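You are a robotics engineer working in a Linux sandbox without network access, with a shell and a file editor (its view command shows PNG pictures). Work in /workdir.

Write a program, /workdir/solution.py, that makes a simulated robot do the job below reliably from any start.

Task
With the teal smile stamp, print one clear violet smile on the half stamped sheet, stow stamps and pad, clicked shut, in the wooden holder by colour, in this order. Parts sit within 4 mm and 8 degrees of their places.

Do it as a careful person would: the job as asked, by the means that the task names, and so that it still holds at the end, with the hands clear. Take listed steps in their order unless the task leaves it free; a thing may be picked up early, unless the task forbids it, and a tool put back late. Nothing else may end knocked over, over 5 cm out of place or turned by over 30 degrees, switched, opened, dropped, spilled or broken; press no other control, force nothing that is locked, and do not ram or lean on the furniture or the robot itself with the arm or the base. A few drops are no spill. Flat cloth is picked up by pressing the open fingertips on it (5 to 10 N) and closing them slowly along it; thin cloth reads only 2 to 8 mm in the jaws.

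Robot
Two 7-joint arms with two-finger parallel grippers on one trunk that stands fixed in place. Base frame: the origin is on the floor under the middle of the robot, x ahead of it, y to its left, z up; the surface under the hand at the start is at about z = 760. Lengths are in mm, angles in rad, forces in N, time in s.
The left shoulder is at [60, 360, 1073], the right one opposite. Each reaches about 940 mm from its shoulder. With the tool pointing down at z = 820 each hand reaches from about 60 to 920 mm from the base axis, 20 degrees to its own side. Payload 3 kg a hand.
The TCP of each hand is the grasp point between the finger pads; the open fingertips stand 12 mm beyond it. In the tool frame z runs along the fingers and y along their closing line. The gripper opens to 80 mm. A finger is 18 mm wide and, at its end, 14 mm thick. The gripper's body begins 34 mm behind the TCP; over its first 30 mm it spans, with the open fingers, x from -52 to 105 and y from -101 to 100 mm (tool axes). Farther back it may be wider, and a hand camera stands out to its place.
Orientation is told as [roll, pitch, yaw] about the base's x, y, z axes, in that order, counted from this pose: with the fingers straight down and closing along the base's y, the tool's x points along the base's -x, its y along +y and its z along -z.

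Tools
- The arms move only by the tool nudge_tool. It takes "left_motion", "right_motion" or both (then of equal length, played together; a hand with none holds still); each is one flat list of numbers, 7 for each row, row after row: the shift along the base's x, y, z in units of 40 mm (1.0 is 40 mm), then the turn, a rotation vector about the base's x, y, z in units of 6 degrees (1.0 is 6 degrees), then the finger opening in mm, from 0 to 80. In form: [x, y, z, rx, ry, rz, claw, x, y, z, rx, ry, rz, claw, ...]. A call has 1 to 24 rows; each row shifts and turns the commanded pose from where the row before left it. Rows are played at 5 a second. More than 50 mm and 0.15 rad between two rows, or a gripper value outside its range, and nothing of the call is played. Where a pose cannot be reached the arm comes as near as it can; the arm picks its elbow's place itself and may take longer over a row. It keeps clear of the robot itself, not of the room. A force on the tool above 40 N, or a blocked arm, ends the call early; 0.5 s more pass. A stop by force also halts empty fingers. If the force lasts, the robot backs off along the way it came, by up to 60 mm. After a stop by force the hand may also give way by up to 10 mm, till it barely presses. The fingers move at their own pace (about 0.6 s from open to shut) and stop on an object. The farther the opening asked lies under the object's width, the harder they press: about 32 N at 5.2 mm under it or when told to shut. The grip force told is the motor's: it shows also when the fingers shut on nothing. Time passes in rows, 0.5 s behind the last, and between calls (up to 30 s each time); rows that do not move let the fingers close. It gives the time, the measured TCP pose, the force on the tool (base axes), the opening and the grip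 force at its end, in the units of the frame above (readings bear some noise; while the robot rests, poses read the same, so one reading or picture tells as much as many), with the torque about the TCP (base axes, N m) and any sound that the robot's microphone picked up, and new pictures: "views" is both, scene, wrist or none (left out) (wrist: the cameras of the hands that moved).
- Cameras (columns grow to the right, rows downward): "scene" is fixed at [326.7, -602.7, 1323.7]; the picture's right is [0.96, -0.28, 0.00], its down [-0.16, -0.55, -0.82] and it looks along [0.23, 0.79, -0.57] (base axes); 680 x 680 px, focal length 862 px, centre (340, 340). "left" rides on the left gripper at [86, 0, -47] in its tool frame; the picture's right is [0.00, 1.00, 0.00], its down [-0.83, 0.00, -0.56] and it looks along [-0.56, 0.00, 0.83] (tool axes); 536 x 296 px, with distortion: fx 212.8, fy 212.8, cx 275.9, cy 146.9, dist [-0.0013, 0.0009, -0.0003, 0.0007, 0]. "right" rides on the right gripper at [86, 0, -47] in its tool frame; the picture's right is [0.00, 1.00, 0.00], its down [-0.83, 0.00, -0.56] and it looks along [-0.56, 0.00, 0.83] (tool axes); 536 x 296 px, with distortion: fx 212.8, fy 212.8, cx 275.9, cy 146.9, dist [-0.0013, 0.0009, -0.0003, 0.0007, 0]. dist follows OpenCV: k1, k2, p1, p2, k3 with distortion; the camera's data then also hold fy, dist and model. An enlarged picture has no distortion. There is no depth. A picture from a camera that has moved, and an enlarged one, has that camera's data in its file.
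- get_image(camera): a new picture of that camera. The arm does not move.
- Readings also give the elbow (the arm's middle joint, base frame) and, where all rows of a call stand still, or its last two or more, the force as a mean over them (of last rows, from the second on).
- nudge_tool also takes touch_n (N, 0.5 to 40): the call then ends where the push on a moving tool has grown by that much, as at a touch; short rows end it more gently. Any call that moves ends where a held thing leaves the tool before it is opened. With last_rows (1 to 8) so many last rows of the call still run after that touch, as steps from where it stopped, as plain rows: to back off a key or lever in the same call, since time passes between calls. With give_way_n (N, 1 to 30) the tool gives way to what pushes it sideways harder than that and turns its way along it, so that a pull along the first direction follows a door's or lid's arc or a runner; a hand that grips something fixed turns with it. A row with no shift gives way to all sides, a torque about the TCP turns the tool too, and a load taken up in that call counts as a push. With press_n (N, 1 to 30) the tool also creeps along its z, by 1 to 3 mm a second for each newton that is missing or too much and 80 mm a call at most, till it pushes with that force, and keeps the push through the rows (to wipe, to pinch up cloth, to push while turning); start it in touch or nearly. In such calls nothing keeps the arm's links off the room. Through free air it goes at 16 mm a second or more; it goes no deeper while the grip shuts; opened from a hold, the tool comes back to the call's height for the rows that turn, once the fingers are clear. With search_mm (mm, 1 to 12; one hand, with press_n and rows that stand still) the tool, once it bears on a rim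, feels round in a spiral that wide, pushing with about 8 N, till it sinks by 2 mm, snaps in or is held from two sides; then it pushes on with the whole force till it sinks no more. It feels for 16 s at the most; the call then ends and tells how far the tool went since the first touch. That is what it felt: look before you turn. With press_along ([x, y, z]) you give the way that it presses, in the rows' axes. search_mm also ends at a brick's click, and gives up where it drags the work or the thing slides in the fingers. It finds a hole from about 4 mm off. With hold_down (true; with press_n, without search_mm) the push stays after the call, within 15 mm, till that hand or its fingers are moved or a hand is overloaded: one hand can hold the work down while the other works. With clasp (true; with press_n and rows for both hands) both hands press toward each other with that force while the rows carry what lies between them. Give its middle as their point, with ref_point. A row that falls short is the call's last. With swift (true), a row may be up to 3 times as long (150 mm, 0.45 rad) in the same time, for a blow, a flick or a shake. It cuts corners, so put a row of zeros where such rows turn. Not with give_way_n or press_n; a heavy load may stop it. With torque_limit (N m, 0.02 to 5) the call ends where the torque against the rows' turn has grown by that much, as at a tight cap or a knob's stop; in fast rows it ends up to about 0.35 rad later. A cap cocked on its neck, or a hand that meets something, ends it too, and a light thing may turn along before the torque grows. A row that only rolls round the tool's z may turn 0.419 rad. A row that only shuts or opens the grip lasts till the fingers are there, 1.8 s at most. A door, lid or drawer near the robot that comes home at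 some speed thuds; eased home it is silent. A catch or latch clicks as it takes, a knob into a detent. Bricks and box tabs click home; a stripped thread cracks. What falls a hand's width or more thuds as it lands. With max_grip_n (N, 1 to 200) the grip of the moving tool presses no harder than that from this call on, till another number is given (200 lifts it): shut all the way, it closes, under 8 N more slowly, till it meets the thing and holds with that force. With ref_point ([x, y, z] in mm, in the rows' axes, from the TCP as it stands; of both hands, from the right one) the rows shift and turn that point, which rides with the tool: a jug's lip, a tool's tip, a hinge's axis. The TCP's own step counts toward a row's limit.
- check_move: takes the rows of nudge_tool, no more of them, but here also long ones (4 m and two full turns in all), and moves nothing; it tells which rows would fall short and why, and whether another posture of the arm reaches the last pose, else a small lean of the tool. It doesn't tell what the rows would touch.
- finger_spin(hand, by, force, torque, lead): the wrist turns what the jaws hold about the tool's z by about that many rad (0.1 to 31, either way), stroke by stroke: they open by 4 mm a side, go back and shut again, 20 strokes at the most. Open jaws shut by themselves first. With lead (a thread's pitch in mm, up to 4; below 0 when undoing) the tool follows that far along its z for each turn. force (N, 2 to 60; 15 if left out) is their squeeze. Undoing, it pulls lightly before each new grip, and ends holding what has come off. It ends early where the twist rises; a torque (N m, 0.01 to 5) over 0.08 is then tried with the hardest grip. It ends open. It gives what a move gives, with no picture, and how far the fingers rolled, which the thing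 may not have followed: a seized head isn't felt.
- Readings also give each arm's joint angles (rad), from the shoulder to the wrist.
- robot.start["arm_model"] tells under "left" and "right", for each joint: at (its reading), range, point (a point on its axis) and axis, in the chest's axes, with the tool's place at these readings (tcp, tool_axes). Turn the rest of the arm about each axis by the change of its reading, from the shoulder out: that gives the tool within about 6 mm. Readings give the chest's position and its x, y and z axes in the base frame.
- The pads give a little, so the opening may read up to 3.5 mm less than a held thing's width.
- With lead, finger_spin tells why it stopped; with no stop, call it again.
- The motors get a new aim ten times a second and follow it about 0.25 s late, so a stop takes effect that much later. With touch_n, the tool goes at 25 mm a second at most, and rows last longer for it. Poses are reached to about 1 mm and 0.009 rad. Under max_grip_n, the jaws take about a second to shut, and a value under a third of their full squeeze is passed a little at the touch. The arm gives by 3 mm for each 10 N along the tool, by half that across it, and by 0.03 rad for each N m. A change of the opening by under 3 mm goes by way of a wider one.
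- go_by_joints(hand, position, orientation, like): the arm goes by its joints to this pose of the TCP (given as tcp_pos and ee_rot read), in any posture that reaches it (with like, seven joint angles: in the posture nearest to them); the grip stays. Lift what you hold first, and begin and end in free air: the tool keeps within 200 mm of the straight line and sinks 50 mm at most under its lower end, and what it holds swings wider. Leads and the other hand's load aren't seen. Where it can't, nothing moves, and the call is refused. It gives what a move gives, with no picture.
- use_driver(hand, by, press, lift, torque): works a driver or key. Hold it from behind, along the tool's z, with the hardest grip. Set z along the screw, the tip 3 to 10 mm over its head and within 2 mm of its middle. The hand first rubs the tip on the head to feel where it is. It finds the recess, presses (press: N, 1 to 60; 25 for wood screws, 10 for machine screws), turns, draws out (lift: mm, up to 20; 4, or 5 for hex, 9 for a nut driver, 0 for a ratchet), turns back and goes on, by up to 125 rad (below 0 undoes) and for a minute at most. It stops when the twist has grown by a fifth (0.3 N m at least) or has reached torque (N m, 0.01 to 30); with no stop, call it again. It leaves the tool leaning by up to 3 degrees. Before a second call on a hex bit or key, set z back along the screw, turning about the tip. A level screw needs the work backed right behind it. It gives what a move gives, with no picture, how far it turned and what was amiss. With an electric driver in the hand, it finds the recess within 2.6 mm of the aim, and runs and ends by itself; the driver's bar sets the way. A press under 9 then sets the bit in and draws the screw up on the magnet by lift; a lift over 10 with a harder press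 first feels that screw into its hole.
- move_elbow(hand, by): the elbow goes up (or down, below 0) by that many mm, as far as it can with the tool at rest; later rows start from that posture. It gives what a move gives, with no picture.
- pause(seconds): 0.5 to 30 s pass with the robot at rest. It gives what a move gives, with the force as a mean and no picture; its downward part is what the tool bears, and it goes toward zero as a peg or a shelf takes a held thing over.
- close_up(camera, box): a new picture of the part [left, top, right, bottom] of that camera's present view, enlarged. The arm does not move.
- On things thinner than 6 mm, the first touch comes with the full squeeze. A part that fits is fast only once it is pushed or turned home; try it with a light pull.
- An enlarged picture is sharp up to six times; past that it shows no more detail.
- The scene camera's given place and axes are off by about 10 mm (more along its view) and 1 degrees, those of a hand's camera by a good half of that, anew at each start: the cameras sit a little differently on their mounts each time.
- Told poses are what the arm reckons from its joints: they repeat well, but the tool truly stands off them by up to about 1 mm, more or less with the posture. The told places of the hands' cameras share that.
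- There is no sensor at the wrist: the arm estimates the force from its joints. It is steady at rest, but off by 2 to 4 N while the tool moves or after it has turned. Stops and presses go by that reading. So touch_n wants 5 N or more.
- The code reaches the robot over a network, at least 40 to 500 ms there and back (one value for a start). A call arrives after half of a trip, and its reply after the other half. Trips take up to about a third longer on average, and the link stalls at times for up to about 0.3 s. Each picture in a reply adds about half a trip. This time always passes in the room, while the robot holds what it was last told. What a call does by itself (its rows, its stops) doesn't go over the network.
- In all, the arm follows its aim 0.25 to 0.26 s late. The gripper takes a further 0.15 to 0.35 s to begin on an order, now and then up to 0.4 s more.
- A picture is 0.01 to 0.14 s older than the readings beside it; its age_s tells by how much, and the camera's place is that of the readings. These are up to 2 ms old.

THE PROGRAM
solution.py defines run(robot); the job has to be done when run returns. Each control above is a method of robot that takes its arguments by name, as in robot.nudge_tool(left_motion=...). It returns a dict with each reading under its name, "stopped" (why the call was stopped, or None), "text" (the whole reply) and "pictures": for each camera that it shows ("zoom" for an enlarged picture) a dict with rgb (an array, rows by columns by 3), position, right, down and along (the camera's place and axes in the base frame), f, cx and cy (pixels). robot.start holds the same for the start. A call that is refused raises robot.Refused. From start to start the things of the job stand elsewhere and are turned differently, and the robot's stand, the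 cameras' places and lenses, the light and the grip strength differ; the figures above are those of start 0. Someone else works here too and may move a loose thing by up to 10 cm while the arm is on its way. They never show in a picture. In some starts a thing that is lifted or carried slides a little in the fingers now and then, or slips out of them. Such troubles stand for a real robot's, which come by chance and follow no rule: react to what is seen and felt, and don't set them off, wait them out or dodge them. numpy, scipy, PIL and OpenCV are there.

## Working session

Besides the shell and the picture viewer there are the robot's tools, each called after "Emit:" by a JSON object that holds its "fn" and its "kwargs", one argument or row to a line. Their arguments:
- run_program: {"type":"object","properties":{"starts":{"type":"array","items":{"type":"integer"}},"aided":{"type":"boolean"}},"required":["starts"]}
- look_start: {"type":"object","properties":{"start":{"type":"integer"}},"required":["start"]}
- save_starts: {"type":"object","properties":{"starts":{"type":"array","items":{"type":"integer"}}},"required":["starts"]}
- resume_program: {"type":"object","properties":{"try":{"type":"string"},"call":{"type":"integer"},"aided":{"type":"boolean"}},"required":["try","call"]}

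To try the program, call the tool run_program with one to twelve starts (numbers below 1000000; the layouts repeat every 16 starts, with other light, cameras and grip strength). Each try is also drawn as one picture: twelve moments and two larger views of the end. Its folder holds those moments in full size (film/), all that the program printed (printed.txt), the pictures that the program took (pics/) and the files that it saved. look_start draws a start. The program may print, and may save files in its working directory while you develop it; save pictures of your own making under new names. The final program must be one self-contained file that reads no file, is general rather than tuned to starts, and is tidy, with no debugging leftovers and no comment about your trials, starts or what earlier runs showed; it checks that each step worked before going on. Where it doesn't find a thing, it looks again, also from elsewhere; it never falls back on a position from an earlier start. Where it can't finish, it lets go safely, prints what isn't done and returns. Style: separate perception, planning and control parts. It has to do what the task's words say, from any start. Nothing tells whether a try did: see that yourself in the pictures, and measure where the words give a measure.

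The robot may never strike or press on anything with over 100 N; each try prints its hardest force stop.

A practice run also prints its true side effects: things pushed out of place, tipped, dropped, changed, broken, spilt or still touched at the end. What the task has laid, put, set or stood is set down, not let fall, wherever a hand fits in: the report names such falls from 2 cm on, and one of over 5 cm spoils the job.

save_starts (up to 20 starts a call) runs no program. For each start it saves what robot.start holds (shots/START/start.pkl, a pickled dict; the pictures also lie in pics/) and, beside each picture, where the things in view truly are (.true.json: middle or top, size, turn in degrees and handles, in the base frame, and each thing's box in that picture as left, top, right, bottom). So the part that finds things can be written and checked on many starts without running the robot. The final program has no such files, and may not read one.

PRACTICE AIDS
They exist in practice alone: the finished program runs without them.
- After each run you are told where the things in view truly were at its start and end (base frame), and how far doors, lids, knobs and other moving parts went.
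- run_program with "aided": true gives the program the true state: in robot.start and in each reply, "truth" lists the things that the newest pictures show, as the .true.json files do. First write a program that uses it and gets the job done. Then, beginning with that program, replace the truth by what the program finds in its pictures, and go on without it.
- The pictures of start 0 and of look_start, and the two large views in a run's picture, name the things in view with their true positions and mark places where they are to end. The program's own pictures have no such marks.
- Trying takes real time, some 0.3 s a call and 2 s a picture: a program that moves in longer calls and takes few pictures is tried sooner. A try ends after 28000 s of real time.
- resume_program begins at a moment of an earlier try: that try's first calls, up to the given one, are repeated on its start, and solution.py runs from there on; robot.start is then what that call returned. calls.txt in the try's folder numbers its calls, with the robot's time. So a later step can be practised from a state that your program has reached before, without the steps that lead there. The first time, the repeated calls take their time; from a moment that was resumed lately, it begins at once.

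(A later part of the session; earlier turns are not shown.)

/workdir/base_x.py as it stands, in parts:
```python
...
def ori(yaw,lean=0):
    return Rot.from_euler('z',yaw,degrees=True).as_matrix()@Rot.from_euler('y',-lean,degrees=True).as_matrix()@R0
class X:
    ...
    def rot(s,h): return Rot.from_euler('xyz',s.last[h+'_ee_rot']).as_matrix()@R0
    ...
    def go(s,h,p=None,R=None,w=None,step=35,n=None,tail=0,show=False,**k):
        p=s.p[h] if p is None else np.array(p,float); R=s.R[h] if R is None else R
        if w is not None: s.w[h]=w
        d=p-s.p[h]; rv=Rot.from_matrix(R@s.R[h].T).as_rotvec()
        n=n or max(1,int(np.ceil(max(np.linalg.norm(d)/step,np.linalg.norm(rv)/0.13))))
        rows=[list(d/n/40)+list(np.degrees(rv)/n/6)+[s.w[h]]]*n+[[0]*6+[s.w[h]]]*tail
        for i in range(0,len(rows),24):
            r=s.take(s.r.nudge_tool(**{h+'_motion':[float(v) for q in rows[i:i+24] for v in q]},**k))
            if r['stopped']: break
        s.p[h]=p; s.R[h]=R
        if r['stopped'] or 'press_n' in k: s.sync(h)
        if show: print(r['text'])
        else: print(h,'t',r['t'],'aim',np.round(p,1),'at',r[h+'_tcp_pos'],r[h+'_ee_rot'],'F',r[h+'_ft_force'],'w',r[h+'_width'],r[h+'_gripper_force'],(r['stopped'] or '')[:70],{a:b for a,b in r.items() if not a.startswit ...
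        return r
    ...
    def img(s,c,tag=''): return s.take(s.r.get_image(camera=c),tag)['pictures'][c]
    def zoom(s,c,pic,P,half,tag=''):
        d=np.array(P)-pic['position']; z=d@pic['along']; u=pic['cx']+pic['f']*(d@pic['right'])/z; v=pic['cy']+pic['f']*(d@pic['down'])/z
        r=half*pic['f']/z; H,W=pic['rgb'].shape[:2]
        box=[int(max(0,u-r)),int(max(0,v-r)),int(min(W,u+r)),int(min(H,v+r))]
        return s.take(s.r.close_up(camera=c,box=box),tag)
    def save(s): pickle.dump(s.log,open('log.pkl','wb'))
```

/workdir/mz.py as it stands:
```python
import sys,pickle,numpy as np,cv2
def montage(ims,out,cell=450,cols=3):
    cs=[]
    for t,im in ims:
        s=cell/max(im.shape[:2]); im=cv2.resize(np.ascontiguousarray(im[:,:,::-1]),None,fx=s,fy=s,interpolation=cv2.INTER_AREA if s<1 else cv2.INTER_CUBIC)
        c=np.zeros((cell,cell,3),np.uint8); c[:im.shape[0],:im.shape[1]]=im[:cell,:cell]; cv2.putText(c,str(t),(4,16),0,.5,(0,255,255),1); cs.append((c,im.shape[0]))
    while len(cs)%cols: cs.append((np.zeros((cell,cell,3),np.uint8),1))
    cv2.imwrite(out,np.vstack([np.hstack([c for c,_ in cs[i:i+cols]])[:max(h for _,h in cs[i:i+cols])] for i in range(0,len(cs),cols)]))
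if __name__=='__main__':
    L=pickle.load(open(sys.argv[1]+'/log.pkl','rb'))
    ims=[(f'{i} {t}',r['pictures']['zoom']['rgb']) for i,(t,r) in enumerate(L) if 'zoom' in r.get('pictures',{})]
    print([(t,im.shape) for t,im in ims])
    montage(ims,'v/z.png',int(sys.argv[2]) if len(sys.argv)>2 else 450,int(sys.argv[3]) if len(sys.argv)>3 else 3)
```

Emit:
{"fn": "run_program", "kwargs": {
  "starts": [0],
  "aided": true
}}

```text
start 0: the program ran to its end; ended at 64 s after 44 calls; force stops 0; side effects: violet pad lid is still touched; picture: runs/006_start0/film.png
truly, at the start (base frame, mm): teal smile stamp middle [705.0, 24.0, 780.0], turned -113.0 degrees; half stamped sheet middle [623.0, -241.0, 760.0], its own corners [[463.0, -155.0, 760.0], [489.0, -364.0, 760.0], [784.0, -327.0, 760.0], [758.0, -119.0, 761.0]], 100% lying open; wooden stamp holder middle [682.0, 191.0, 774.0], turned -112.0 degrees; violet ink pad middle [518.0, -92.0, 766.0], turned 100.0 degrees; cover of the teal stamp middle [518.0, 15.0, 763.0], turned 7.0 degrees; cover of the pink stamp middle [505.0, 193.0, 763.0], turned 86.0 degrees; cover of the cream stamp middle [545.0, 95.0, 763.0], turned 87.0 degrees; lid of the violet ink pad middle [692.0, -47.0, 766.0], turned -102.0 degrees; pink wink stamp middle [603.0, 53.0, 780.0], turned 87.0 degrees; cream heart stamp middle [776.0, 46.0, 780.0], turned -21.0 degrees
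truly, at the end (base frame, mm): teal smile stamp middle [705.0, 24.0, 780.0], turned -113.0 degrees; half stamped sheet middle [623.0, -241.0, 760.0], its own corners [[463.0, -155.0, 760.0], [489.0, -364.0, 760.0], [784.0, -327.0, 760.0], [758.0, -119.0, 761.0]], 100% lying open; wooden stamp holder middle [682.0, 191.0, 774.0], turned -112.0 degrees; violet ink pad middle [518.0, -92.0, 766.0], turned 100.0 degrees; cover of the teal stamp middle [518.0, 15.0, 763.0], turned 7.0 degrees; cover of the pink stamp middle [505.0, 193.0, 763.0], turned 86.0 degrees; cover of the cream stamp middle [545.0, 95.0, 763.0], turned 87.0 degrees; lid of the violet ink pad middle [477.0, -259.0, 1063.0], turned 116.0 degrees; pink wink stamp middle [603.0, 53.0, 780.0], turned 87.0 degrees; cream heart stamp middle [776.0, 46.0, 780.0], turned -21.0 degrees
  {}
right t 22.3 aim [692.  -46.7 850. ] at [691.6, -46.7, 849.8] [-0.002, 0.002, -0.21] F [-2.0, 2.1, -1.2] w 80.1 0.1  {}
right t 23.6 aim [692. -47. 850.] at [691.6, -46.7, 849.8] [-0.002, 0.002, -0.21] F [-1.9, 2.7, -0.7] w 80.1 0.0  {}
down
right t 24.8 aim [692. -47. 847.] at [691.8, -46.9, 847.1] [-0.002, 0.002, -0.21] F [-0.2, 1.6, -0.7] w 80.1 0.1  {}
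right t 26.0 aim [692. -47. 844.] at [692.1, -46.8, 844.5] [-0.002, 0.002, -0.21] F [-0.1, 0.8, -0.2] w 80.1 0.1  {}
right t 27.1 aim [692. -47. 841.] at [692.0, -46.5, 841.0] [-0.002, 0.002, -0.21] F [-2.6, 0.4, 0.5] w 80.1 0.0  {}
right t 28.3 aim [692. -47. 838.] at [692.0, -46.7, 837.8] [-0.003, 0.002, -0.21] F [-2.6, 1.3, 2.0] w 80.1 0.0  {}
right t 29.4 aim [692. -47. 835.] at [692.2, -46.7, 835.4] [-0.003, 0.002, -0.21] F [-1.8, 0.2, 1.1] w 80.1 0.0  {}
right t 30.6 aim [692. -47. 832.] at [692.1, -46.8, 832.5] [-0.002, 0.002, -0.21] F [-3.0, 0.4, 1.7] w 80.1 0.1  {}
right t 31.9 aim [692. -47. 831.] at [692.0, -46.7, 831.6] [-0.002, 0.002, -0.21] F [-2.9, 0.2, 1.4] w 80.1 0.1  {}
right t 33.3 aim [692. -47. 830.] at [692.3, -46.8, 830.5] [-0.002, 0.002, -0.21] F [-3.1, 1.3, 1.1] w 80.1 0.1  {}
right t 34.7 aim [692. -47. 829.] at [692.0, -46.7, 829.4] [-0.002, 0.002, -0.21] F [-3.1, 0.1, 1.7] w 80.1 0.1  {}
right t 36.0 aim [692. -47. 828.] at [691.9, -46.8, 828.6] [-0.002, 0.002, -0.21] F [-3.3, 0.9, 1.4] w 80.1 0.1  {}
right t 37.4 aim [692. -47. 779.] at [691.5, -46.4, 779.5] [-0.002, 0.002, -0.208] F [-2.8, 1.3, 2.2] w 80.1 0.0  {}
right t 39.0 aim [692. -47. 779.] at [691.5, -46.5, 779.6] [-0.002, 0.002, -0.208] F [-2.6, 1.0, 1.8] w 58.5 32.0  {}
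right t 41.0 aim [692. -47. 949.] at [691.5, -47.2, 949.6] [0.0, -0.002, -0.21] F [-1.5, 1.6, -0.8] w 58.5 31.8  {}
right t 45.9 aim [ 560. -250. 1000.] at [559.5, -250.0, 1000.4] [-0.002, 0.002, -1.922] F [-2.4, 0.0, -0.3] w 58.5 31.6  {}
right t 49.0 aim [ 500. -250. 1050.] at [500.2, -250.0, 1050.0] [0.004, -1.396, -1.925] F [-2.8, -0.3, -0.3] w 58.5 32.2  {}
right t 51.9 aim [ 560. -250. 1000.] at [560.5, -249.7, 1000.6] [0.002, 0.002, -1.92] F [-4.1, -0.4, 1.9] w 58.5 32.0  {}
right t 56.2 aim [ 500. -250. 1050.] at [501.2, -250.2, 1049.7] [-3.14, -0.962, 1.223] F [-2.3, 0.5, -1.0] w 58.3 31.7  {}
right t 60.1 aim [ 560. -250. 1000.] at [551.6, -251.2, 1007.1] [0.124, -0.279, -2.737] F [-4.7, -2.2, 1.9] w 58.3 32.2  {}
right t 63.8 aim [ 500. -250. 1050.] at [491.5, -251.3, 1057.4] [-2.892, -1.11, 0.228] F [-3.2, 0.6, 0.2] w 58.3 32.0  {}
```

```bash
cd /workdir; d=$(ls -d runs/* | tail -1); cut -c1-130 $d/printed.txt | head -36; python3 mz.py $d 450 3 >/dev/null
```

```text
right t 1.8 aim [692. -47. 850.] at [692.0, -47.4, 850.8] [0.002, 0.004, -0.208] F [-2.1, 0.8, -0.6] w 80.1 0.1  {}
right t 2.9 aim [692. -47. 850.] at [691.7, -47.3, 849.9] [-0.002, 0.002, -0.21] F [-1.9, 1.2, 0.3] w 80.1 0.1  {}
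right t 4.1 aim [692. -47. 850.] at [691.7, -47.2, 849.9] [-0.002, 0.002, -0.21] F [-1.8, 0.9, 0.3] w 80.1 0.1  {}
right t 5.2 aim [692. -47. 850.] at [691.7, -47.2, 849.9] [-0.002, 0.002, -0.21] F [-1.3, 0.8, 0.6] w 80.1 0.2  {}
small x
right t 6.0 aim [692.3 -47.  850. ] at [691.7, -47.3, 849.9] [-0.002, 0.002, -0.21] F [-1.3, 1.2, 0.7] w 80.1 0.1  {}
right t 6.8 aim [692.6 -47.  850. ] at [691.7, -47.3, 849.9] [-0.002, 0.002, -0.21] F [-1.4, 0.7, 0.5] w 80.1 0.1  {}
right t 7.5 aim [692.9 -47.  850. ] at [692.4, -46.8, 849.9] [-0.002, 0.002, -0.21] F [-2.5, 2.3, 1.0] w 80.1 0.1  {}
right t 8.3 aim [693.2 -47.  850. ] at [692.5, -46.9, 849.9] [-0.002, 0.002, -0.21] F [-2.5, 1.5, 1.1] w 80.1 0.1  {}
right t 9.0 aim [693.5 -47.  850. ] at [693.6, -47.6, 849.7] [-0.003, 0.002, -0.21] F [-2.4, 0.8, -0.3] w 80.1 0.0  {}
right t 9.8 aim [693.2 -47.  850. ] at [693.3, -47.5, 849.7] [-0.003, 0.002, -0.21] F [-1.7, 1.3, -0.6] w 80.1 0.1  {}
right t 10.5 aim [692.9 -47.  850. ] at [692.4, -46.8, 850.1] [-0.002, 0.002, -0.21] F [-1.7, 1.6, -0.3] w 80.1 0.0  {}
right t 11.3 aim [692.6 -47.  850. ] at [692.4, -46.9, 850.0] [-0.002, 0.002, -0.21] F [-1.4, 1.4, -0.2] w 80.1 0.1  {}
right t 12.1 aim [692.3 -47.  850. ] at [692.4, -46.9, 850.0] [-0.002, 0.002, -0.21] F [-1.3, 1.0, -0.5] w 80.1 0.0  {}
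right t 12.8 aim [692. -47. 850.] at [691.5, -46.8, 850.2] [-0.002, 0.002, -0.21] F [-1.1, 0.9, -1.0] w 80.1 0.0  {}
small y
right t 14.2 aim [692.  -46.7 850. ] at [691.5, -46.9, 850.1] [-0.002, 0.002, -0.21] F [-2.1, 0.6, -0.7] w 80.1 0.1  {}
right t 15.5 aim [692.  -46.4 850. ] at [691.5, -46.9, 850.1] [-0.002, 0.002, -0.21] F [-1.8, 0.1, -0.4] w 80.1 0.0  {}
right t 16.9 aim [692.  -46.1 850. ] at [692.0, -46.0, 850.0] [-0.002, 0.002, -0.21] F [-1.6, -0.5, -0.8] w 80.1 0.0  {}
right t 18.2 aim [692.  -45.8 850. ] at [692.0, -46.0, 850.0] [-0.002, 0.002, -0.21] F [-1.7, -0.3, -1.3] w 80.1 0.0  {}
right t 19.6 aim [692.  -46.1 850. ] at [692.0, -46.0, 850.0] [-0.002, 0.002, -0.21] F [-1.6, -0.3, -1.2] w 80.1 0.1  {}
right t 20.9 aim [692.  -46.4 850. ] at [691.7, -46.8, 849.9] [-0.002, 0.002, -0.21] F [-2.3, 2.2, -1.8] w 80.1 0.1  {}
right t 22.3 aim [692.  -46.7 850. ] at [691.6, -46.7, 849.8] [-0.002, 0.002, -0.21] F [-2.0, 2.1, -1.2] w 80.1 0.1  {}
right t 23.6 aim [692. -47. 850.] at [691.6, -46.7, 849.8] [-0.002, 0.002, -0.21] F [-1.9, 2.7, -0.7] w 80.1 0.0  {}
down
right t 24.8 aim [692. -47. 847.] at [691.8, -46.9, 847.1] [-0.002, 0.002, -0.21] F [-0.2, 1.6, -0.7] w 80.1 0.1  {}
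right t 26.0 aim [692. -47. 844.] at [692.1, -46.8, 844.5] [-0.002, 0.002, -0.21] F [-0.1, 0.8, -0.2] w 80.1 0.1  {}
right t 27.1 aim [692. -47. 841.] at [692.0, -46.5, 841.0] [-0.002, 0.002, -0.21] F [-2.6, 0.4, 0.5] w 80.1 0.0  {}
right t 28.3 aim [692. -47. 838.] at [692.0, -46.7, 837.8] [-0.003, 0.002, -0.21] F [-2.6, 1.3, 2.0] w 80.1 0.0  {}
right t 29.4 aim [692. -47. 835.] at [692.2, -46.7, 835.4] [-0.003, 0.002, -0.21] F [-1.8, 0.2, 1.1] w 80.1 0.0  {}
right t 30.6 aim [692. -47. 832.] at [692.1, -46.8, 832.5] [-0.002, 0.002, -0.21] F [-3.0, 0.4, 1.7] w 80.1 0.1  {}
right t 31.9 aim [692. -47. 831.] at [692.0, -46.7, 831.6] [-0.002, 0.002, -0.21] F [-2.9, 0.2, 1.4] w 80.1 0.1  {}
right t 33.3 aim [692. -47. 830.] at [692.3, -46.8, 830.5] [-0.002, 0.002, -0.21] F [-3.1, 1.3, 1.1] w 80.1 0.1  {}
right t 34.7 aim [692. -47. 829.] at [692.0, -46.7, 829.4] [-0.002, 0.002, -0.21] F [-3.1, 0.1, 1.7] w 80.1 0.1  {}
right t 36.0 aim [692. -47. 828.] at [691.9, -46.8, 828.6] [-0.002, 0.002, -0.21] F [-3.3, 0.9, 1.4] w 80.1 0.1  {}
right t 37.4 aim [692. -47. 779.] at [691.5, -46.4, 779.5] [-0.002, 0.002, -0.208] F [-2.8, 1.3, 2.2] w 80.1 0.0  {}
```

View /workdir/v/z.png

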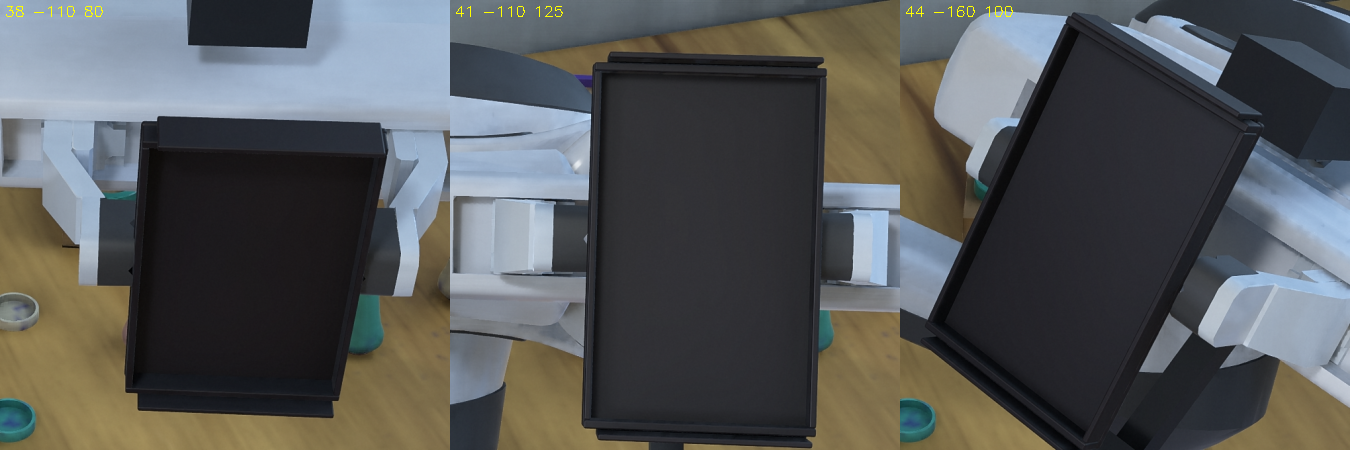

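```bash
cd /workdir; cat > ortho.py <<'E'
import pickle,numpy as np,cv2,json
ims=[]
for s in range(16):
    d=pickle.load(open(f'shots/{s}/start.pkl','rb')); p=d['pictures']['scene']
    sh=[t for t in json.load(open(f'shots/{s}/pics/000_scene.true.json'))['things'] if 'sheet' in t['name']][0]
    print(s,(np.array(sh['own_corners'])-sh['centre'])[0])
    X,Y=np.meshgrid(np.arange(1100,350,-3.),np.arange(550,-450,-3.),indexing='ij')
    D=np.dstack([X,Y,X*0+760])-p['position']; z=D@p['along']
    im=cv2.remap(p['rgb'][:,:,::-1].copy(),(p['cx']+p['f']*(D@p['right'])/z).astype('f'),(p['cy']+p['f']*(D@p['down'])/z).astype('f'),1)
    for y in(360,-360): cv2.circle(im,(int((550-y)/3),int((1100-60)/3)),int(795/3),(0,255,0) if y>0 else (0,0,255),1)
    y=sh['centre'][1]+591; cv2.line(im,(int((550-y)/3),0),(int((550-y)/3),250),(255,255,0),1)
    x=sh['centre'][0]-173; cv2.line(im,(0,int((1100-x)/3)),(400,int((1100-x)/3)),(255,255,0),1)
    cv2.putText(im,f'{s} wall {y:.0f} x {x:.0f}',(5,15),0,.5,(0,255,255),1); ims.append(im)
cv2.imwrite('v/o.png',np.vstack([np.hstack(ims[i:i+4]) for i in range(0,16,4)]))
E
python3 ortho.py | tr '\n' ' '
```

```text
0 [-160.   86.    0.] 1 [-160.   86.    0.] 2 [-160.   86.    0.] 3 [-160.   86.    0.] 4 [-160.   86.    0.] 5 [-160.   86.    0.] 6 [-160.   86.    0.] 7 [-160.   86.    0.] 8 [-160.   86.    0.] 9 [-160.   86.    0.] 10 [-160.   86.    0.] 11 [-160.   86.    0.] 12 [-160.   86.    0.] 13 [-160.   86.    0.] 14 [-160.   86.    0.] 15 [-160.   86.    0.] 
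```

View /workdir/v/o.png

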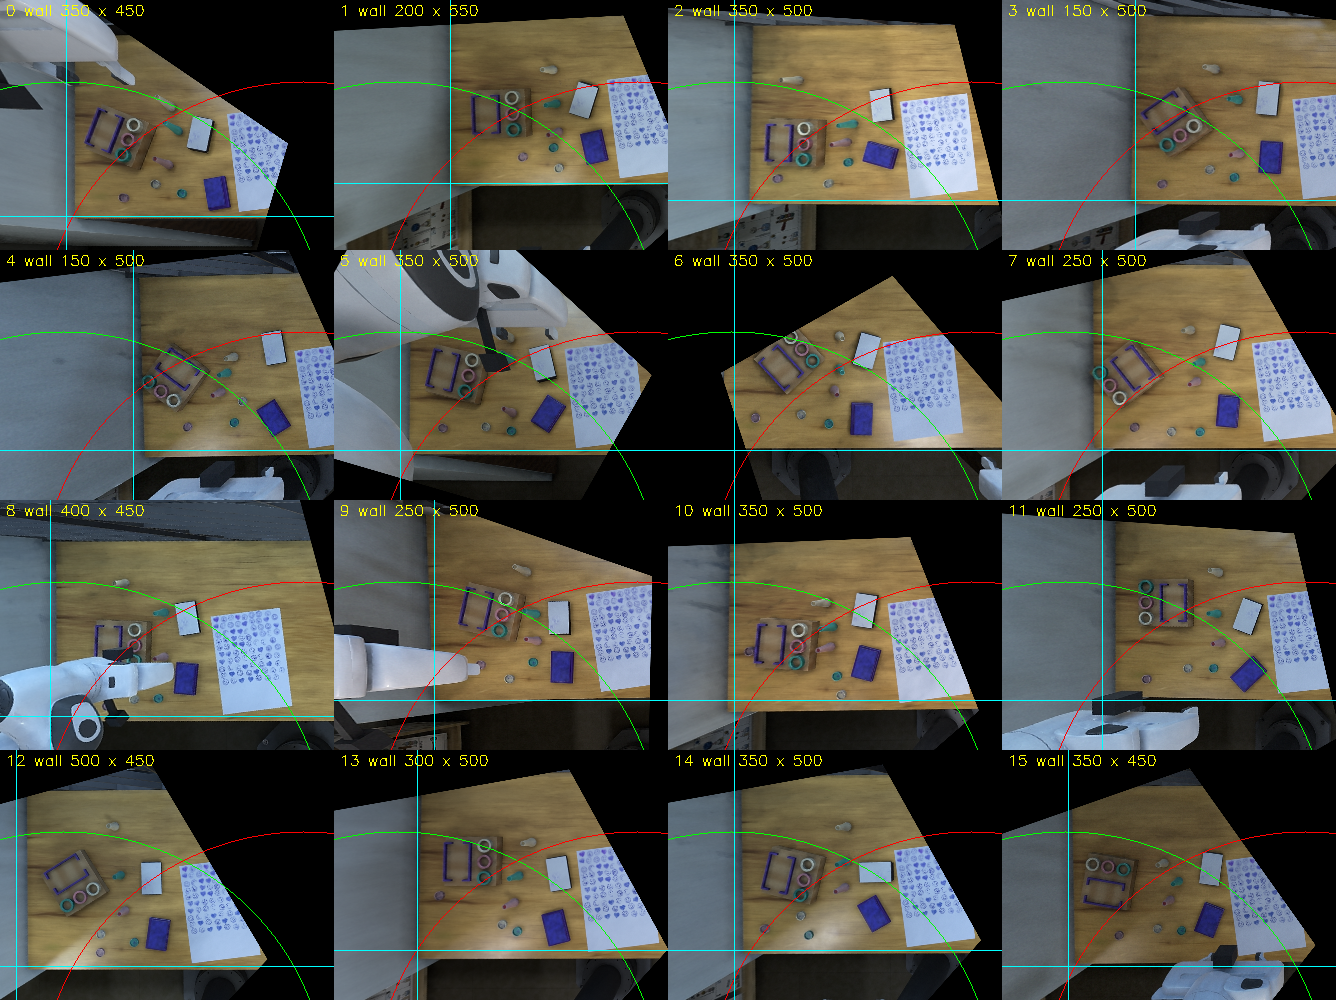

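```bash
cd /workdir; cat base_x.py > solution.py; cat >> solution.py <<'E'
def run(robot):
    x=X(robot); h='right'
    sc=robot.start['pictures']['scene']
    p0=robot.start['pictures'][h]; Rt=x.rot(h); off=Rt.T@(p0['position']-x.p[h]); ax={k:Rt.T@p0[k] for k in('right','down','along')}
    def cam():
        R=x.rot(h); d=dict(p0); d['position']=np.array(x.last[h+'_tcp_pos'])+R@off
        for k in ax: d[k]=R@ax[k]
        return d
    def view(tag,P,yaw,lean,dist,ang,half):
        R=ori(yaw,lean); a=np.radians(ang); d=R@np.array([-np.sin(a),0,np.cos(a)])
        x.go(h,np.array(P)-d*dist-R@off,R,tail=3); x.zoom(h,cam(),P,half,tag)
    x.go(h,[520,-250,900],ori(0),tail=2)
    for w in(80,40,4):
        x.go(h,w=w,tail=3); x.img(h,f'full{w}')
        for s in((-1,1) if w>10 else (0,)):
            x.zoom(h,cam(),x.p[h]+[0,s*(w/2+12),6],20,f'fing{w}')
    P=[610,-230,760]
    for yaw,lean,dist,ang in((0,0,150,25),(60,0,150,25),(120,-20,150,25),(170,-20,150,25),(90,-40,150,25),(-60,0,150,25),(-90,-30,150,25),(0,-35,150,25),(0,20,200,25),(0,0,300,25)):
        view('sheet',P,yaw,lean,dist,ang,60)
    for k,half,dist in(('lid',55,140),('pad',55,140),('Ts',26,140),('Tc',18,130)):
        P=x.T[k]['centre']
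        for yaw,lean,ang,dd in((0,0,25,1),(80,-10,25,1),(30,35,35,2.0),(100,35,35,2.0)):
            view(k,P,yaw,lean,dist*dd,ang,half*(.6 if dd>1 and half>50 else 1))
    P=x.T['hold']['centre']
    for yaw,lean,ang,dd in((20,10,25,220),(68,5,25,220),(68,35,35,300),(30,35,35,300)):
        view('hold',P,yaw,lean,dd,ang,75 if lean<20 else 50)
    x.go(h,[500,-200,1000],ori(0))
    from numpy import cross
    a,r,d=sc['along'],sc['right'],sc['down']
    P=sc['position']+a*600+d*40
    for X_ in(-r,-a):
        R=np.array([X_,cross(d,X_),d]).T
        x.go(h,P,Rot.from_matrix(R).as_matrix(),tail=3); x.zoom('scene',sc,P-d*90,135,'grip')
    x.save()
E
```

```text
(no output)
```

Emit:
{"fn": "run_program", "kwargs": {
  "starts": [0],
  "aided": true
}}

```text
start 0: the program crashed; ended at 78 s after 58 calls; force stops 0; side effects: none; picture: runs/007_start0/film.png
truly, at the start (base frame, mm): teal smile stamp middle [705.0, 24.0, 780.0], turned -113.0 degrees; half stamped sheet middle [623.0, -241.0, 760.0], its own corners [[463.0, -155.0, 760.0], [489.0, -364.0, 760.0], [784.0, -327.0, 760.0], [758.0, -119.0, 761.0]], 100% lying open; wooden stamp holder middle [682.0, 191.0, 774.0], turned -112.0 degrees; violet ink pad middle [518.0, -92.0, 766.0], turned 100.0 degrees; cover of the teal stamp middle [518.0, 15.0, 763.0], turned 7.0 degrees; cover of the pink stamp middle [505.0, 193.0, 763.0], turned 86.0 degrees; cover of the cream stamp middle [545.0, 95.0, 763.0], turned 87.0 degrees; lid of the violet ink pad middle [692.0, -47.0, 766.0], turned -102.0 degrees; pink wink stamp middle [603.0, 53.0, 780.0], turned 87.0 degrees; cream heart stamp middle [776.0, 46.0, 780.0], turned -21.0 degrees
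truly, at the end (base frame, mm): teal smile stamp middle [639.0, 43.0, 780.0], turned -113.0 degrees; half stamped sheet middle [623.0, -241.0, 760.0], its own corners [[463.0, -155.0, 760.0], [489.0, -364.0, 760.0], [784.0, -327.0, 760.0], [758.0, -119.0, 761.0]], 100% lying open; wooden stamp holder middle [682.0, 191.0, 774.0], turned -112.0 degrees; violet ink pad middle [518.0, -92.0, 766.0], turned 100.0 degrees; cover of the teal stamp middle [518.0, 15.0, 763.0], turned 7.0 degrees; cover of the pink stamp middle [505.0, 193.0, 763.0], turned 86.0 degrees; cover of the cream stamp middle [545.0, 95.0, 763.0], turned 87.0 degrees; lid of the violet ink pad middle [692.0, -47.0, 766.0], turned -102.0 degrees; pink wink stamp middle [603.0, 53.0, 780.0], turned 87.0 degrees; cream heart stamp middle [776.0, 46.0, 780.0], turned -21.0 degrees
, 845.2] [0.002, 0.005, 0.002] F [-1.2, 1.3, -0.3] w 4.0 0.1  {}
right t 44.9 aim [699.4  -7.  840.4] at [699.3, -6.5, 839.6] [0.003, 0.174, 1.396] F [-1.0, 2.3, 0.0] w 4.0 0.1  {}
right t 47.9 aim [ 548.7 -130.1  873.1] at [549.5, -129.7, 872.0] [0.005, -0.607, 0.522] F [-0.1, 1.3, 1.1] w 4.0 0.0  {}
right t 51.2 aim [ 721.1 -210.1  873.1] at [720.9, -209.6, 872.2] [-0.002, -0.609, 1.749] F [0.5, 3.0, -0.6] w 4.0 0.1  {}
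right t 55.4 aim [545.1 -92.3 846.3] at [545.8, -90.8, 845.6] [0.005, 0.0, 0.003] F [-1.0, 1.6, 0.1] w 4.0 0.0  {}
right t 58.8 aim [525.4 -52.  840.4] at [525.9, -50.8, 839.3] [0.002, 0.176, 1.399] F [0.5, 2.3, 1.0] w 4.0 0.0  {}
right t 62.3 aim [ 374.7 -175.1  873.1] at [375.6, -173.8, 871.8] [0.002, -0.608, 0.524] F [0.5, 2.9, 2.3] w 4.0 0.0  {}
right t 64.6 aim [ 547.1 -255.1  873.1] at [504.9, -233.8, 871.4] [-0.003, -0.609, 1.45] F [-0.4, 2.1, 0.5] w 4.0 0.0  {}
right t 67.5 aim [666.1  42.7 860.3] at [552.0, -114.2, 865.5] [0.059, -0.349, 0.733] F [-0.3, 1.1, -0.5] w 4.0 0.0  {}
right t 69.2 aim [646.4  83.  854.4] at [548.4, -110.3, 863.4] [0.059, -0.347, 0.861] F [-1.8, 1.6, 1.0] w 4.0 0.1  {}
right t 72.1 aim [495.7 -40.1 887.1] at [421.7, -215.1, 891.1] [0.518, -0.914, -0.148] F [0.1, 2.5, 1.8] w 4.0 0.1  {}
right t 74.2 aim [ 668.1 -120.1  887.1] at [537.2, -268.4, 891.3] [0.53, -0.913, 0.662] F [0.2, 1.4, -0.7] w 4.0 0.1  {}
right t 77.6 aim [549.4  14.7 834.2] at [433.4, -150.3, 844.4] [0.002, -0.506, -0.504] F [-1.1, -0.7, -0.2] w 4.0 0.0  {}
Traceback (most recent call last):
  File "solution.py", line 74, in run
    view(k,P,yaw,lean,dist*dd,ang,half*(.6 if dd>1 and half>50 else 1))
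    ~~~~^^^^^^^^^^^^^^^^^^^^^^^^^^^^^^^^^^^^^^^^^^^^^^^^^^^^^^^^^^^^^^^
  File "solution.py", line 62, in view
    x.go(h,np.array(P)-d*dist-R@off,R,tail=3); x.zoom(h,cam(),P,half,tag)
                                               ~~~~~~^^^^^^^^^^^^^^^^^^^^
  File "solution.py", line 50, in zoom
    return s.take(s.r.close_up(camera=c,box=box),tag)
                  ~~~~~~~~~~~~^^^^^^^^^^^^^^^^^^
Refused: 574 is not a number from 0 to 536
```

```bash
cd /workdir; d=$(ls -d runs/* | tail -1); python3 - $d <<'E'
import sys,pickle
from mz import montage
L=pickle.load(open(sys.argv[1]+'/log.pkl','rb'))
montage([(f'{i} {t}',list(r['pictures'].values())[0]['rgb']) for i,(t,r) in enumerate(L) if t.startswith(('fing','full80','grip'))],'v/z.png',680,2)
E
```

```text
Traceback (most recent call last):
  File "<stdin>", line 3, in <module>
FileNotFoundError: [Errno 2] No such file or directory: 'runs/007_start0/log.pkl'
```

View /workdir/v/z.png

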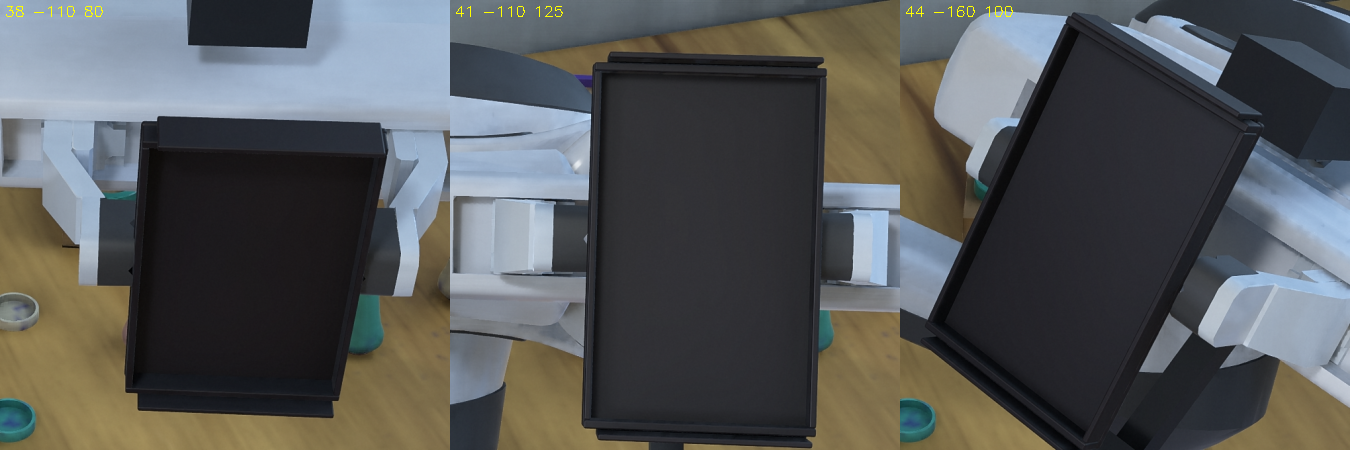

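```bash
cd /workdir; head -14 runs/007_start0/printed.txt | cut -c1-110; sed -i "s/if r\['stopped'\] or 'press_n' in k: s.sync(h)/if r['stopped'] or 'press_n' in k or np.linalg.norm(p-r[h+'_tcp_pos'])>4: s.sync(h)/" base_x.py solution.py
python3 - <<'E'
s=open('/workdir/solution.py').read()
s=s.replace("def run(robot):\n    x=X(robot); h='right'","def run(robot):\n    x=X(robot)\n    try: run2(robot,x)\n    finally: x.save()\ndef run2(robot,x):\n    h='right'")
s=s.replace("(100,35,35,2.0)):","(80,30,35,2.0)):").replace("view(k,P,yaw","view(k,x.T[k]['centre'],yaw")
open('/workdir/solution.py','w').write(s)
E
```

```text
right t 2.2 aim [ 520. -250.  900.] at [520.1, -249.8, 900.7] [0.0, 0.0, 0.0] F [-1.0, 2.9, 0.6] w 80.1 0.2  {
right t 3.6 aim [ 520. -250.  900.] at [520.1, -249.7, 900.7] [0.0, 0.0, 0.0] F [-1.3, 2.5, 0.6] w 80.1 0.0  {
right t 5.8 aim [ 520. -250.  900.] at [520.1, -249.7, 900.7] [0.0, 0.0, 0.0] F [-0.6, 2.3, 0.8] w 40.0 0.1  {
right t 7.8 aim [ 520. -250.  900.] at [520.1, -249.7, 900.7] [0.0, 0.0, 0.0] F [-1.0, 2.2, 0.8] w 4.0 0.2  {}
right t 9.9 aim [ 632.9 -230.3  849.3] at [632.8, -230.1, 849.5] [0.0, 0.0, 0.0] F [-1.4, 1.9, -0.8] w 4.0 0.0
right t 12.9 aim [ 621.7 -210.3  849.3] at [622.4, -209.9, 849.9] [-0.002, 0.0, 1.045] F [-0.9, 2.2, -0.3] w 4
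right t 16.0 aim [ 584.2 -184.7  836.1] at [584.6, -185.0, 836.2] [0.0, 0.347, 2.098] F [0.6, 4.4, 0.1] w 4.0 
right t 18.6 aim [ 558.8 -220.7  836.1] at [559.4, -220.7, 835.9] [0.003, 0.352, 2.965] F [1.2, 4.0, -0.3] w 4
right t 22.2 aim [ 610.3 -155.   813.7] at [610.9, -154.8, 813.3] [0.007, 0.696, 1.581] F [-1.7, 3.0, -0.8] w 
right t 27.6 aim [ 621.2 -250.   849.3] at [621.3, -250.0, 848.8] [0.0, -0.001, -1.046] F [-4.0, -1.1, -1.2] w
right t 30.1 aim [ 609.7 -294.5  825.9] at [610.1, -293.7, 825.8] [0.003, 0.527, -1.562] F [-3.0, -1.8, 1.1] w
right t 33.9 aim [ 680.  -230.3  820. ] at [680.5, -230.3, 819.3] [0.005, 0.614, -0.002] F [-3.0, 2.6, 1.0] w 
right t 36.8 aim [ 565.6 -230.3  887.1] at [565.6, -229.9, 886.2] [0.002, -0.349, 0.005] F [-1.0, 1.0, 0.2] w 
right t 38.6 aim [ 569.5 -230.3  985.3] at [569.6, -230.2, 984.3] [-0.002, -0.003, 0.002] F [-2.6, 2.1, -0.2] 
```

Emit:
{"fn": "run_program", "kwargs": {
  "starts": [0],
  "aided": true
}}

```text
start 0: the program ran to its end; ended at 94 s after 77 calls; force stops 0; side effects: none; picture: runs/008_start0/film.png
truly, at the start (base frame, mm): teal smile stamp middle [705.0, 24.0, 780.0], turned -113.0 degrees; half stamped sheet middle [623.0, -241.0, 760.0], its own corners [[463.0, -155.0, 760.0], [489.0, -364.0, 760.0], [784.0, -327.0, 760.0], [758.0, -119.0, 761.0]], 100% lying open; wooden stamp holder middle [682.0, 191.0, 774.0], turned -112.0 degrees; violet ink pad middle [518.0, -92.0, 766.0], turned 100.0 degrees; cover of the teal stamp middle [518.0, 15.0, 763.0], turned 7.0 degrees; cover of the pink stamp middle [505.0, 193.0, 763.0], turned 86.0 degrees; cover of the cream stamp middle [545.0, 95.0, 763.0], turned 87.0 degrees; lid of the violet ink pad middle [692.0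, -47.0, 766.0], turned -102.0 degrees; pink wink stamp middle [603.0, 53.0, 780.0], turned 87.0 degrees; cream heart stamp middle [776.0, 46.0, 780.0], turned -21.0 degrees
truly, at the end (base frame, mm): teal smile stamp middle [705.0, 24.0, 780.0], turned -113.0 degrees; half stamped sheet middle [623.0, -241.0, 760.0], its own corners [[463.0, -155.0, 760.0], [489.0, -364.0, 760.0], [784.0, -327.0, 760.0], [758.0, -119.0, 761.0]], 100% lying open; wooden stamp holder middle [682.0, 191.0, 774.0], turned -112.0 degrees; violet ink pad middle [518.0, -92.0, 766.0], turned 100.0 degrees; cover of the teal stamp middle [518.0, 15.0, 763.0], turned 7.0 degrees; cover of the pink stamp middle [505.0, 193.0, 763.0], turned 86.0 degrees; cover of the cream stamp middle [545.0, 95.0, 763.0], turned 87.0 degrees; lid of the violet ink pad middle [692.0, -47.0, 766.0], turned -102.0 degrees; pink wink stamp middle [603.0, 53.0, 780.0], turned 87.0 degrees; cream heart stamp middle [776.0, 46.0, 780.0], turned -21.0 degrees
 4.0 0.1  {}
right t 47.9 aim [ 548.7 -130.1  873.1] at [549.1, -129.7, 872.4] [0.002, -0.607, 0.529] F [-0.3, 1.3, 1.2] w 4.0 0.0  {}
right t 50.6 aim [ 665.3 -200.4  887.1] at [665.9, -199.5, 886.4] [0.004, -0.523, 1.393] F [1.2, 3.3, 0.2] w 4.0 0.1  {}
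right t 54.2 aim [545.1 -92.3 846.3] at [546.3, -91.6, 845.8] [0.0, -0.002, 0.002] F [-1.4, 1.5, -0.8] w 4.0 0.0  {}
right t 57.6 aim [525.4 -52.  840.4] at [526.2, -51.2, 839.9] [0.004, 0.173, 1.394] F [-0.6, 2.5, -0.2] w 4.0 0.0  {}
right t 61.3 aim [ 374.7 -175.1  873.1] at [375.8, -174.4, 872.4] [0.0, -0.608, 0.527] F [0.6, 1.3, 0.1] w 4.0 0.0  {}
right t 63.9 aim [ 491.3 -245.4  887.1] at [493.1, -244.4, 886.7] [0.002, -0.524, 1.398] F [-0.4, 2.2, 0.9] w 4.0 0.1  {}
right t 65.5 aim [732.1  23.7 860.3] at [558.4, -169.5, 877.5] [0.079, -0.391, 0.981] F [0.0, 2.4, -0.9] w 4.0 0.2  {}
right t 66.3 aim [712.4  64.  854.4] at [560.2, -165.5, 876.1] [0.068, -0.395, 0.993] F [-0.7, 2.6, -0.3] w 4.0 0.0  {}
right t 68.5 aim [561.7 -59.1 887.1] at [561.9, -58.6, 887.2] [0.0, -0.607, 0.522] F [-1.3, 1.3, 0.5] w 4.0 0.1  {}
right t 72.6 aim [ 678.3 -129.4  901.1] at [678.5, -128.6, 901.0] [-0.004, -0.524, 1.4] F [0.5, 4.7, 0.7] w 4.0 0.1  {}
right t 76.3 aim [549.4  14.7 834.2] at [549.6, 14.7, 833.6] [0.002, 0.002, 0.0] F [-1.1, -1.2, 2.6] w 4.0 0.0  {}
right t 79.7 aim [525.8  57.5 827.7] at [527.0, 58.2, 827.5] [0.0, 0.184, 1.393] F [-1.1, 2.7, -0.3] w 4.0 0.1  {}
right t 82.8 aim [390.9 -58.7 863.3] at [391.6, -58.2, 863.1] [0.003, -0.607, 0.518] F [0.0, 0.8, 0.4] w 4.0 0.0  {}
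right t 85.4 aim [ 494.4 -120.6  875.7] at [495.3, -119.5, 876.0] [-0.002, -0.522, 1.394] F [-0.3, 2.2, -0.3] w 4.0 0.0  {}
right t 86.6 aim [651.  179.4 923.3] at [538.8, -34.9, 888.4] [0.043, -0.426, 1.08] F [-0.1, 1.1, 0.6] w 4.0 0.1  {}
right t 87.5 aim [674.8 172.4 925.6] at [540.2, -32.3, 888.4] [0.031, -0.428, 1.087] F [0.2, 1.7, 0.2] w 4.0 0.0  {}
right t 89.3 aim [613.2  19.8 887.9] at [613.6, 19.4, 887.6] [0.0, -0.616, 1.185] F [1.3, 2.2, -0.3] w 4.0 0.0  {}
right t 91.4 aim [522.4  98.5 887.9] at [534.5, 86.9, 887.5] [0.007, -0.618, 0.614] F [-0.1, 1.7, 0.7] w 4.0 0.0  {}
right t 92.3 aim [ 500. -200. 1000.] at [532.3, 74.7, 889.6] [0.016, -0.613, 0.592] F [1.0, 1.6, 0.8] w 4.0 0.0  {}
right t 93.0 aim [ 459.6 -152.3  948.1] at [531.2, 71.1, 890.7] [0.009, -0.606, 0.588] F [0.5, 4.6, 0.6] w 4.0 0.0  {}
right t 93.9 aim [ 459.6 -152.3  948.1] at [530.3, 66.3, 890.6] [0.011, -0.593, 0.595] F [-1.2, 3.0, -0.3] w 4.0 0.1  {}
```

```bash
cd /workdir; d=$(ls -d runs/* | tail -1); python3 - $d <<'E'
import sys,pickle
from mz import montage
L=pickle.load(open(sys.argv[1]+'/log.pkl','rb'))
montage([(f'{i} {t}',list(r['pictures'].values())[0]['rgb']) for i,(t,r) in enumerate(L) if t.startswith(('fing','full80','grip'))],'v/z.png',680,2)
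E
```

```text
(no output)
```

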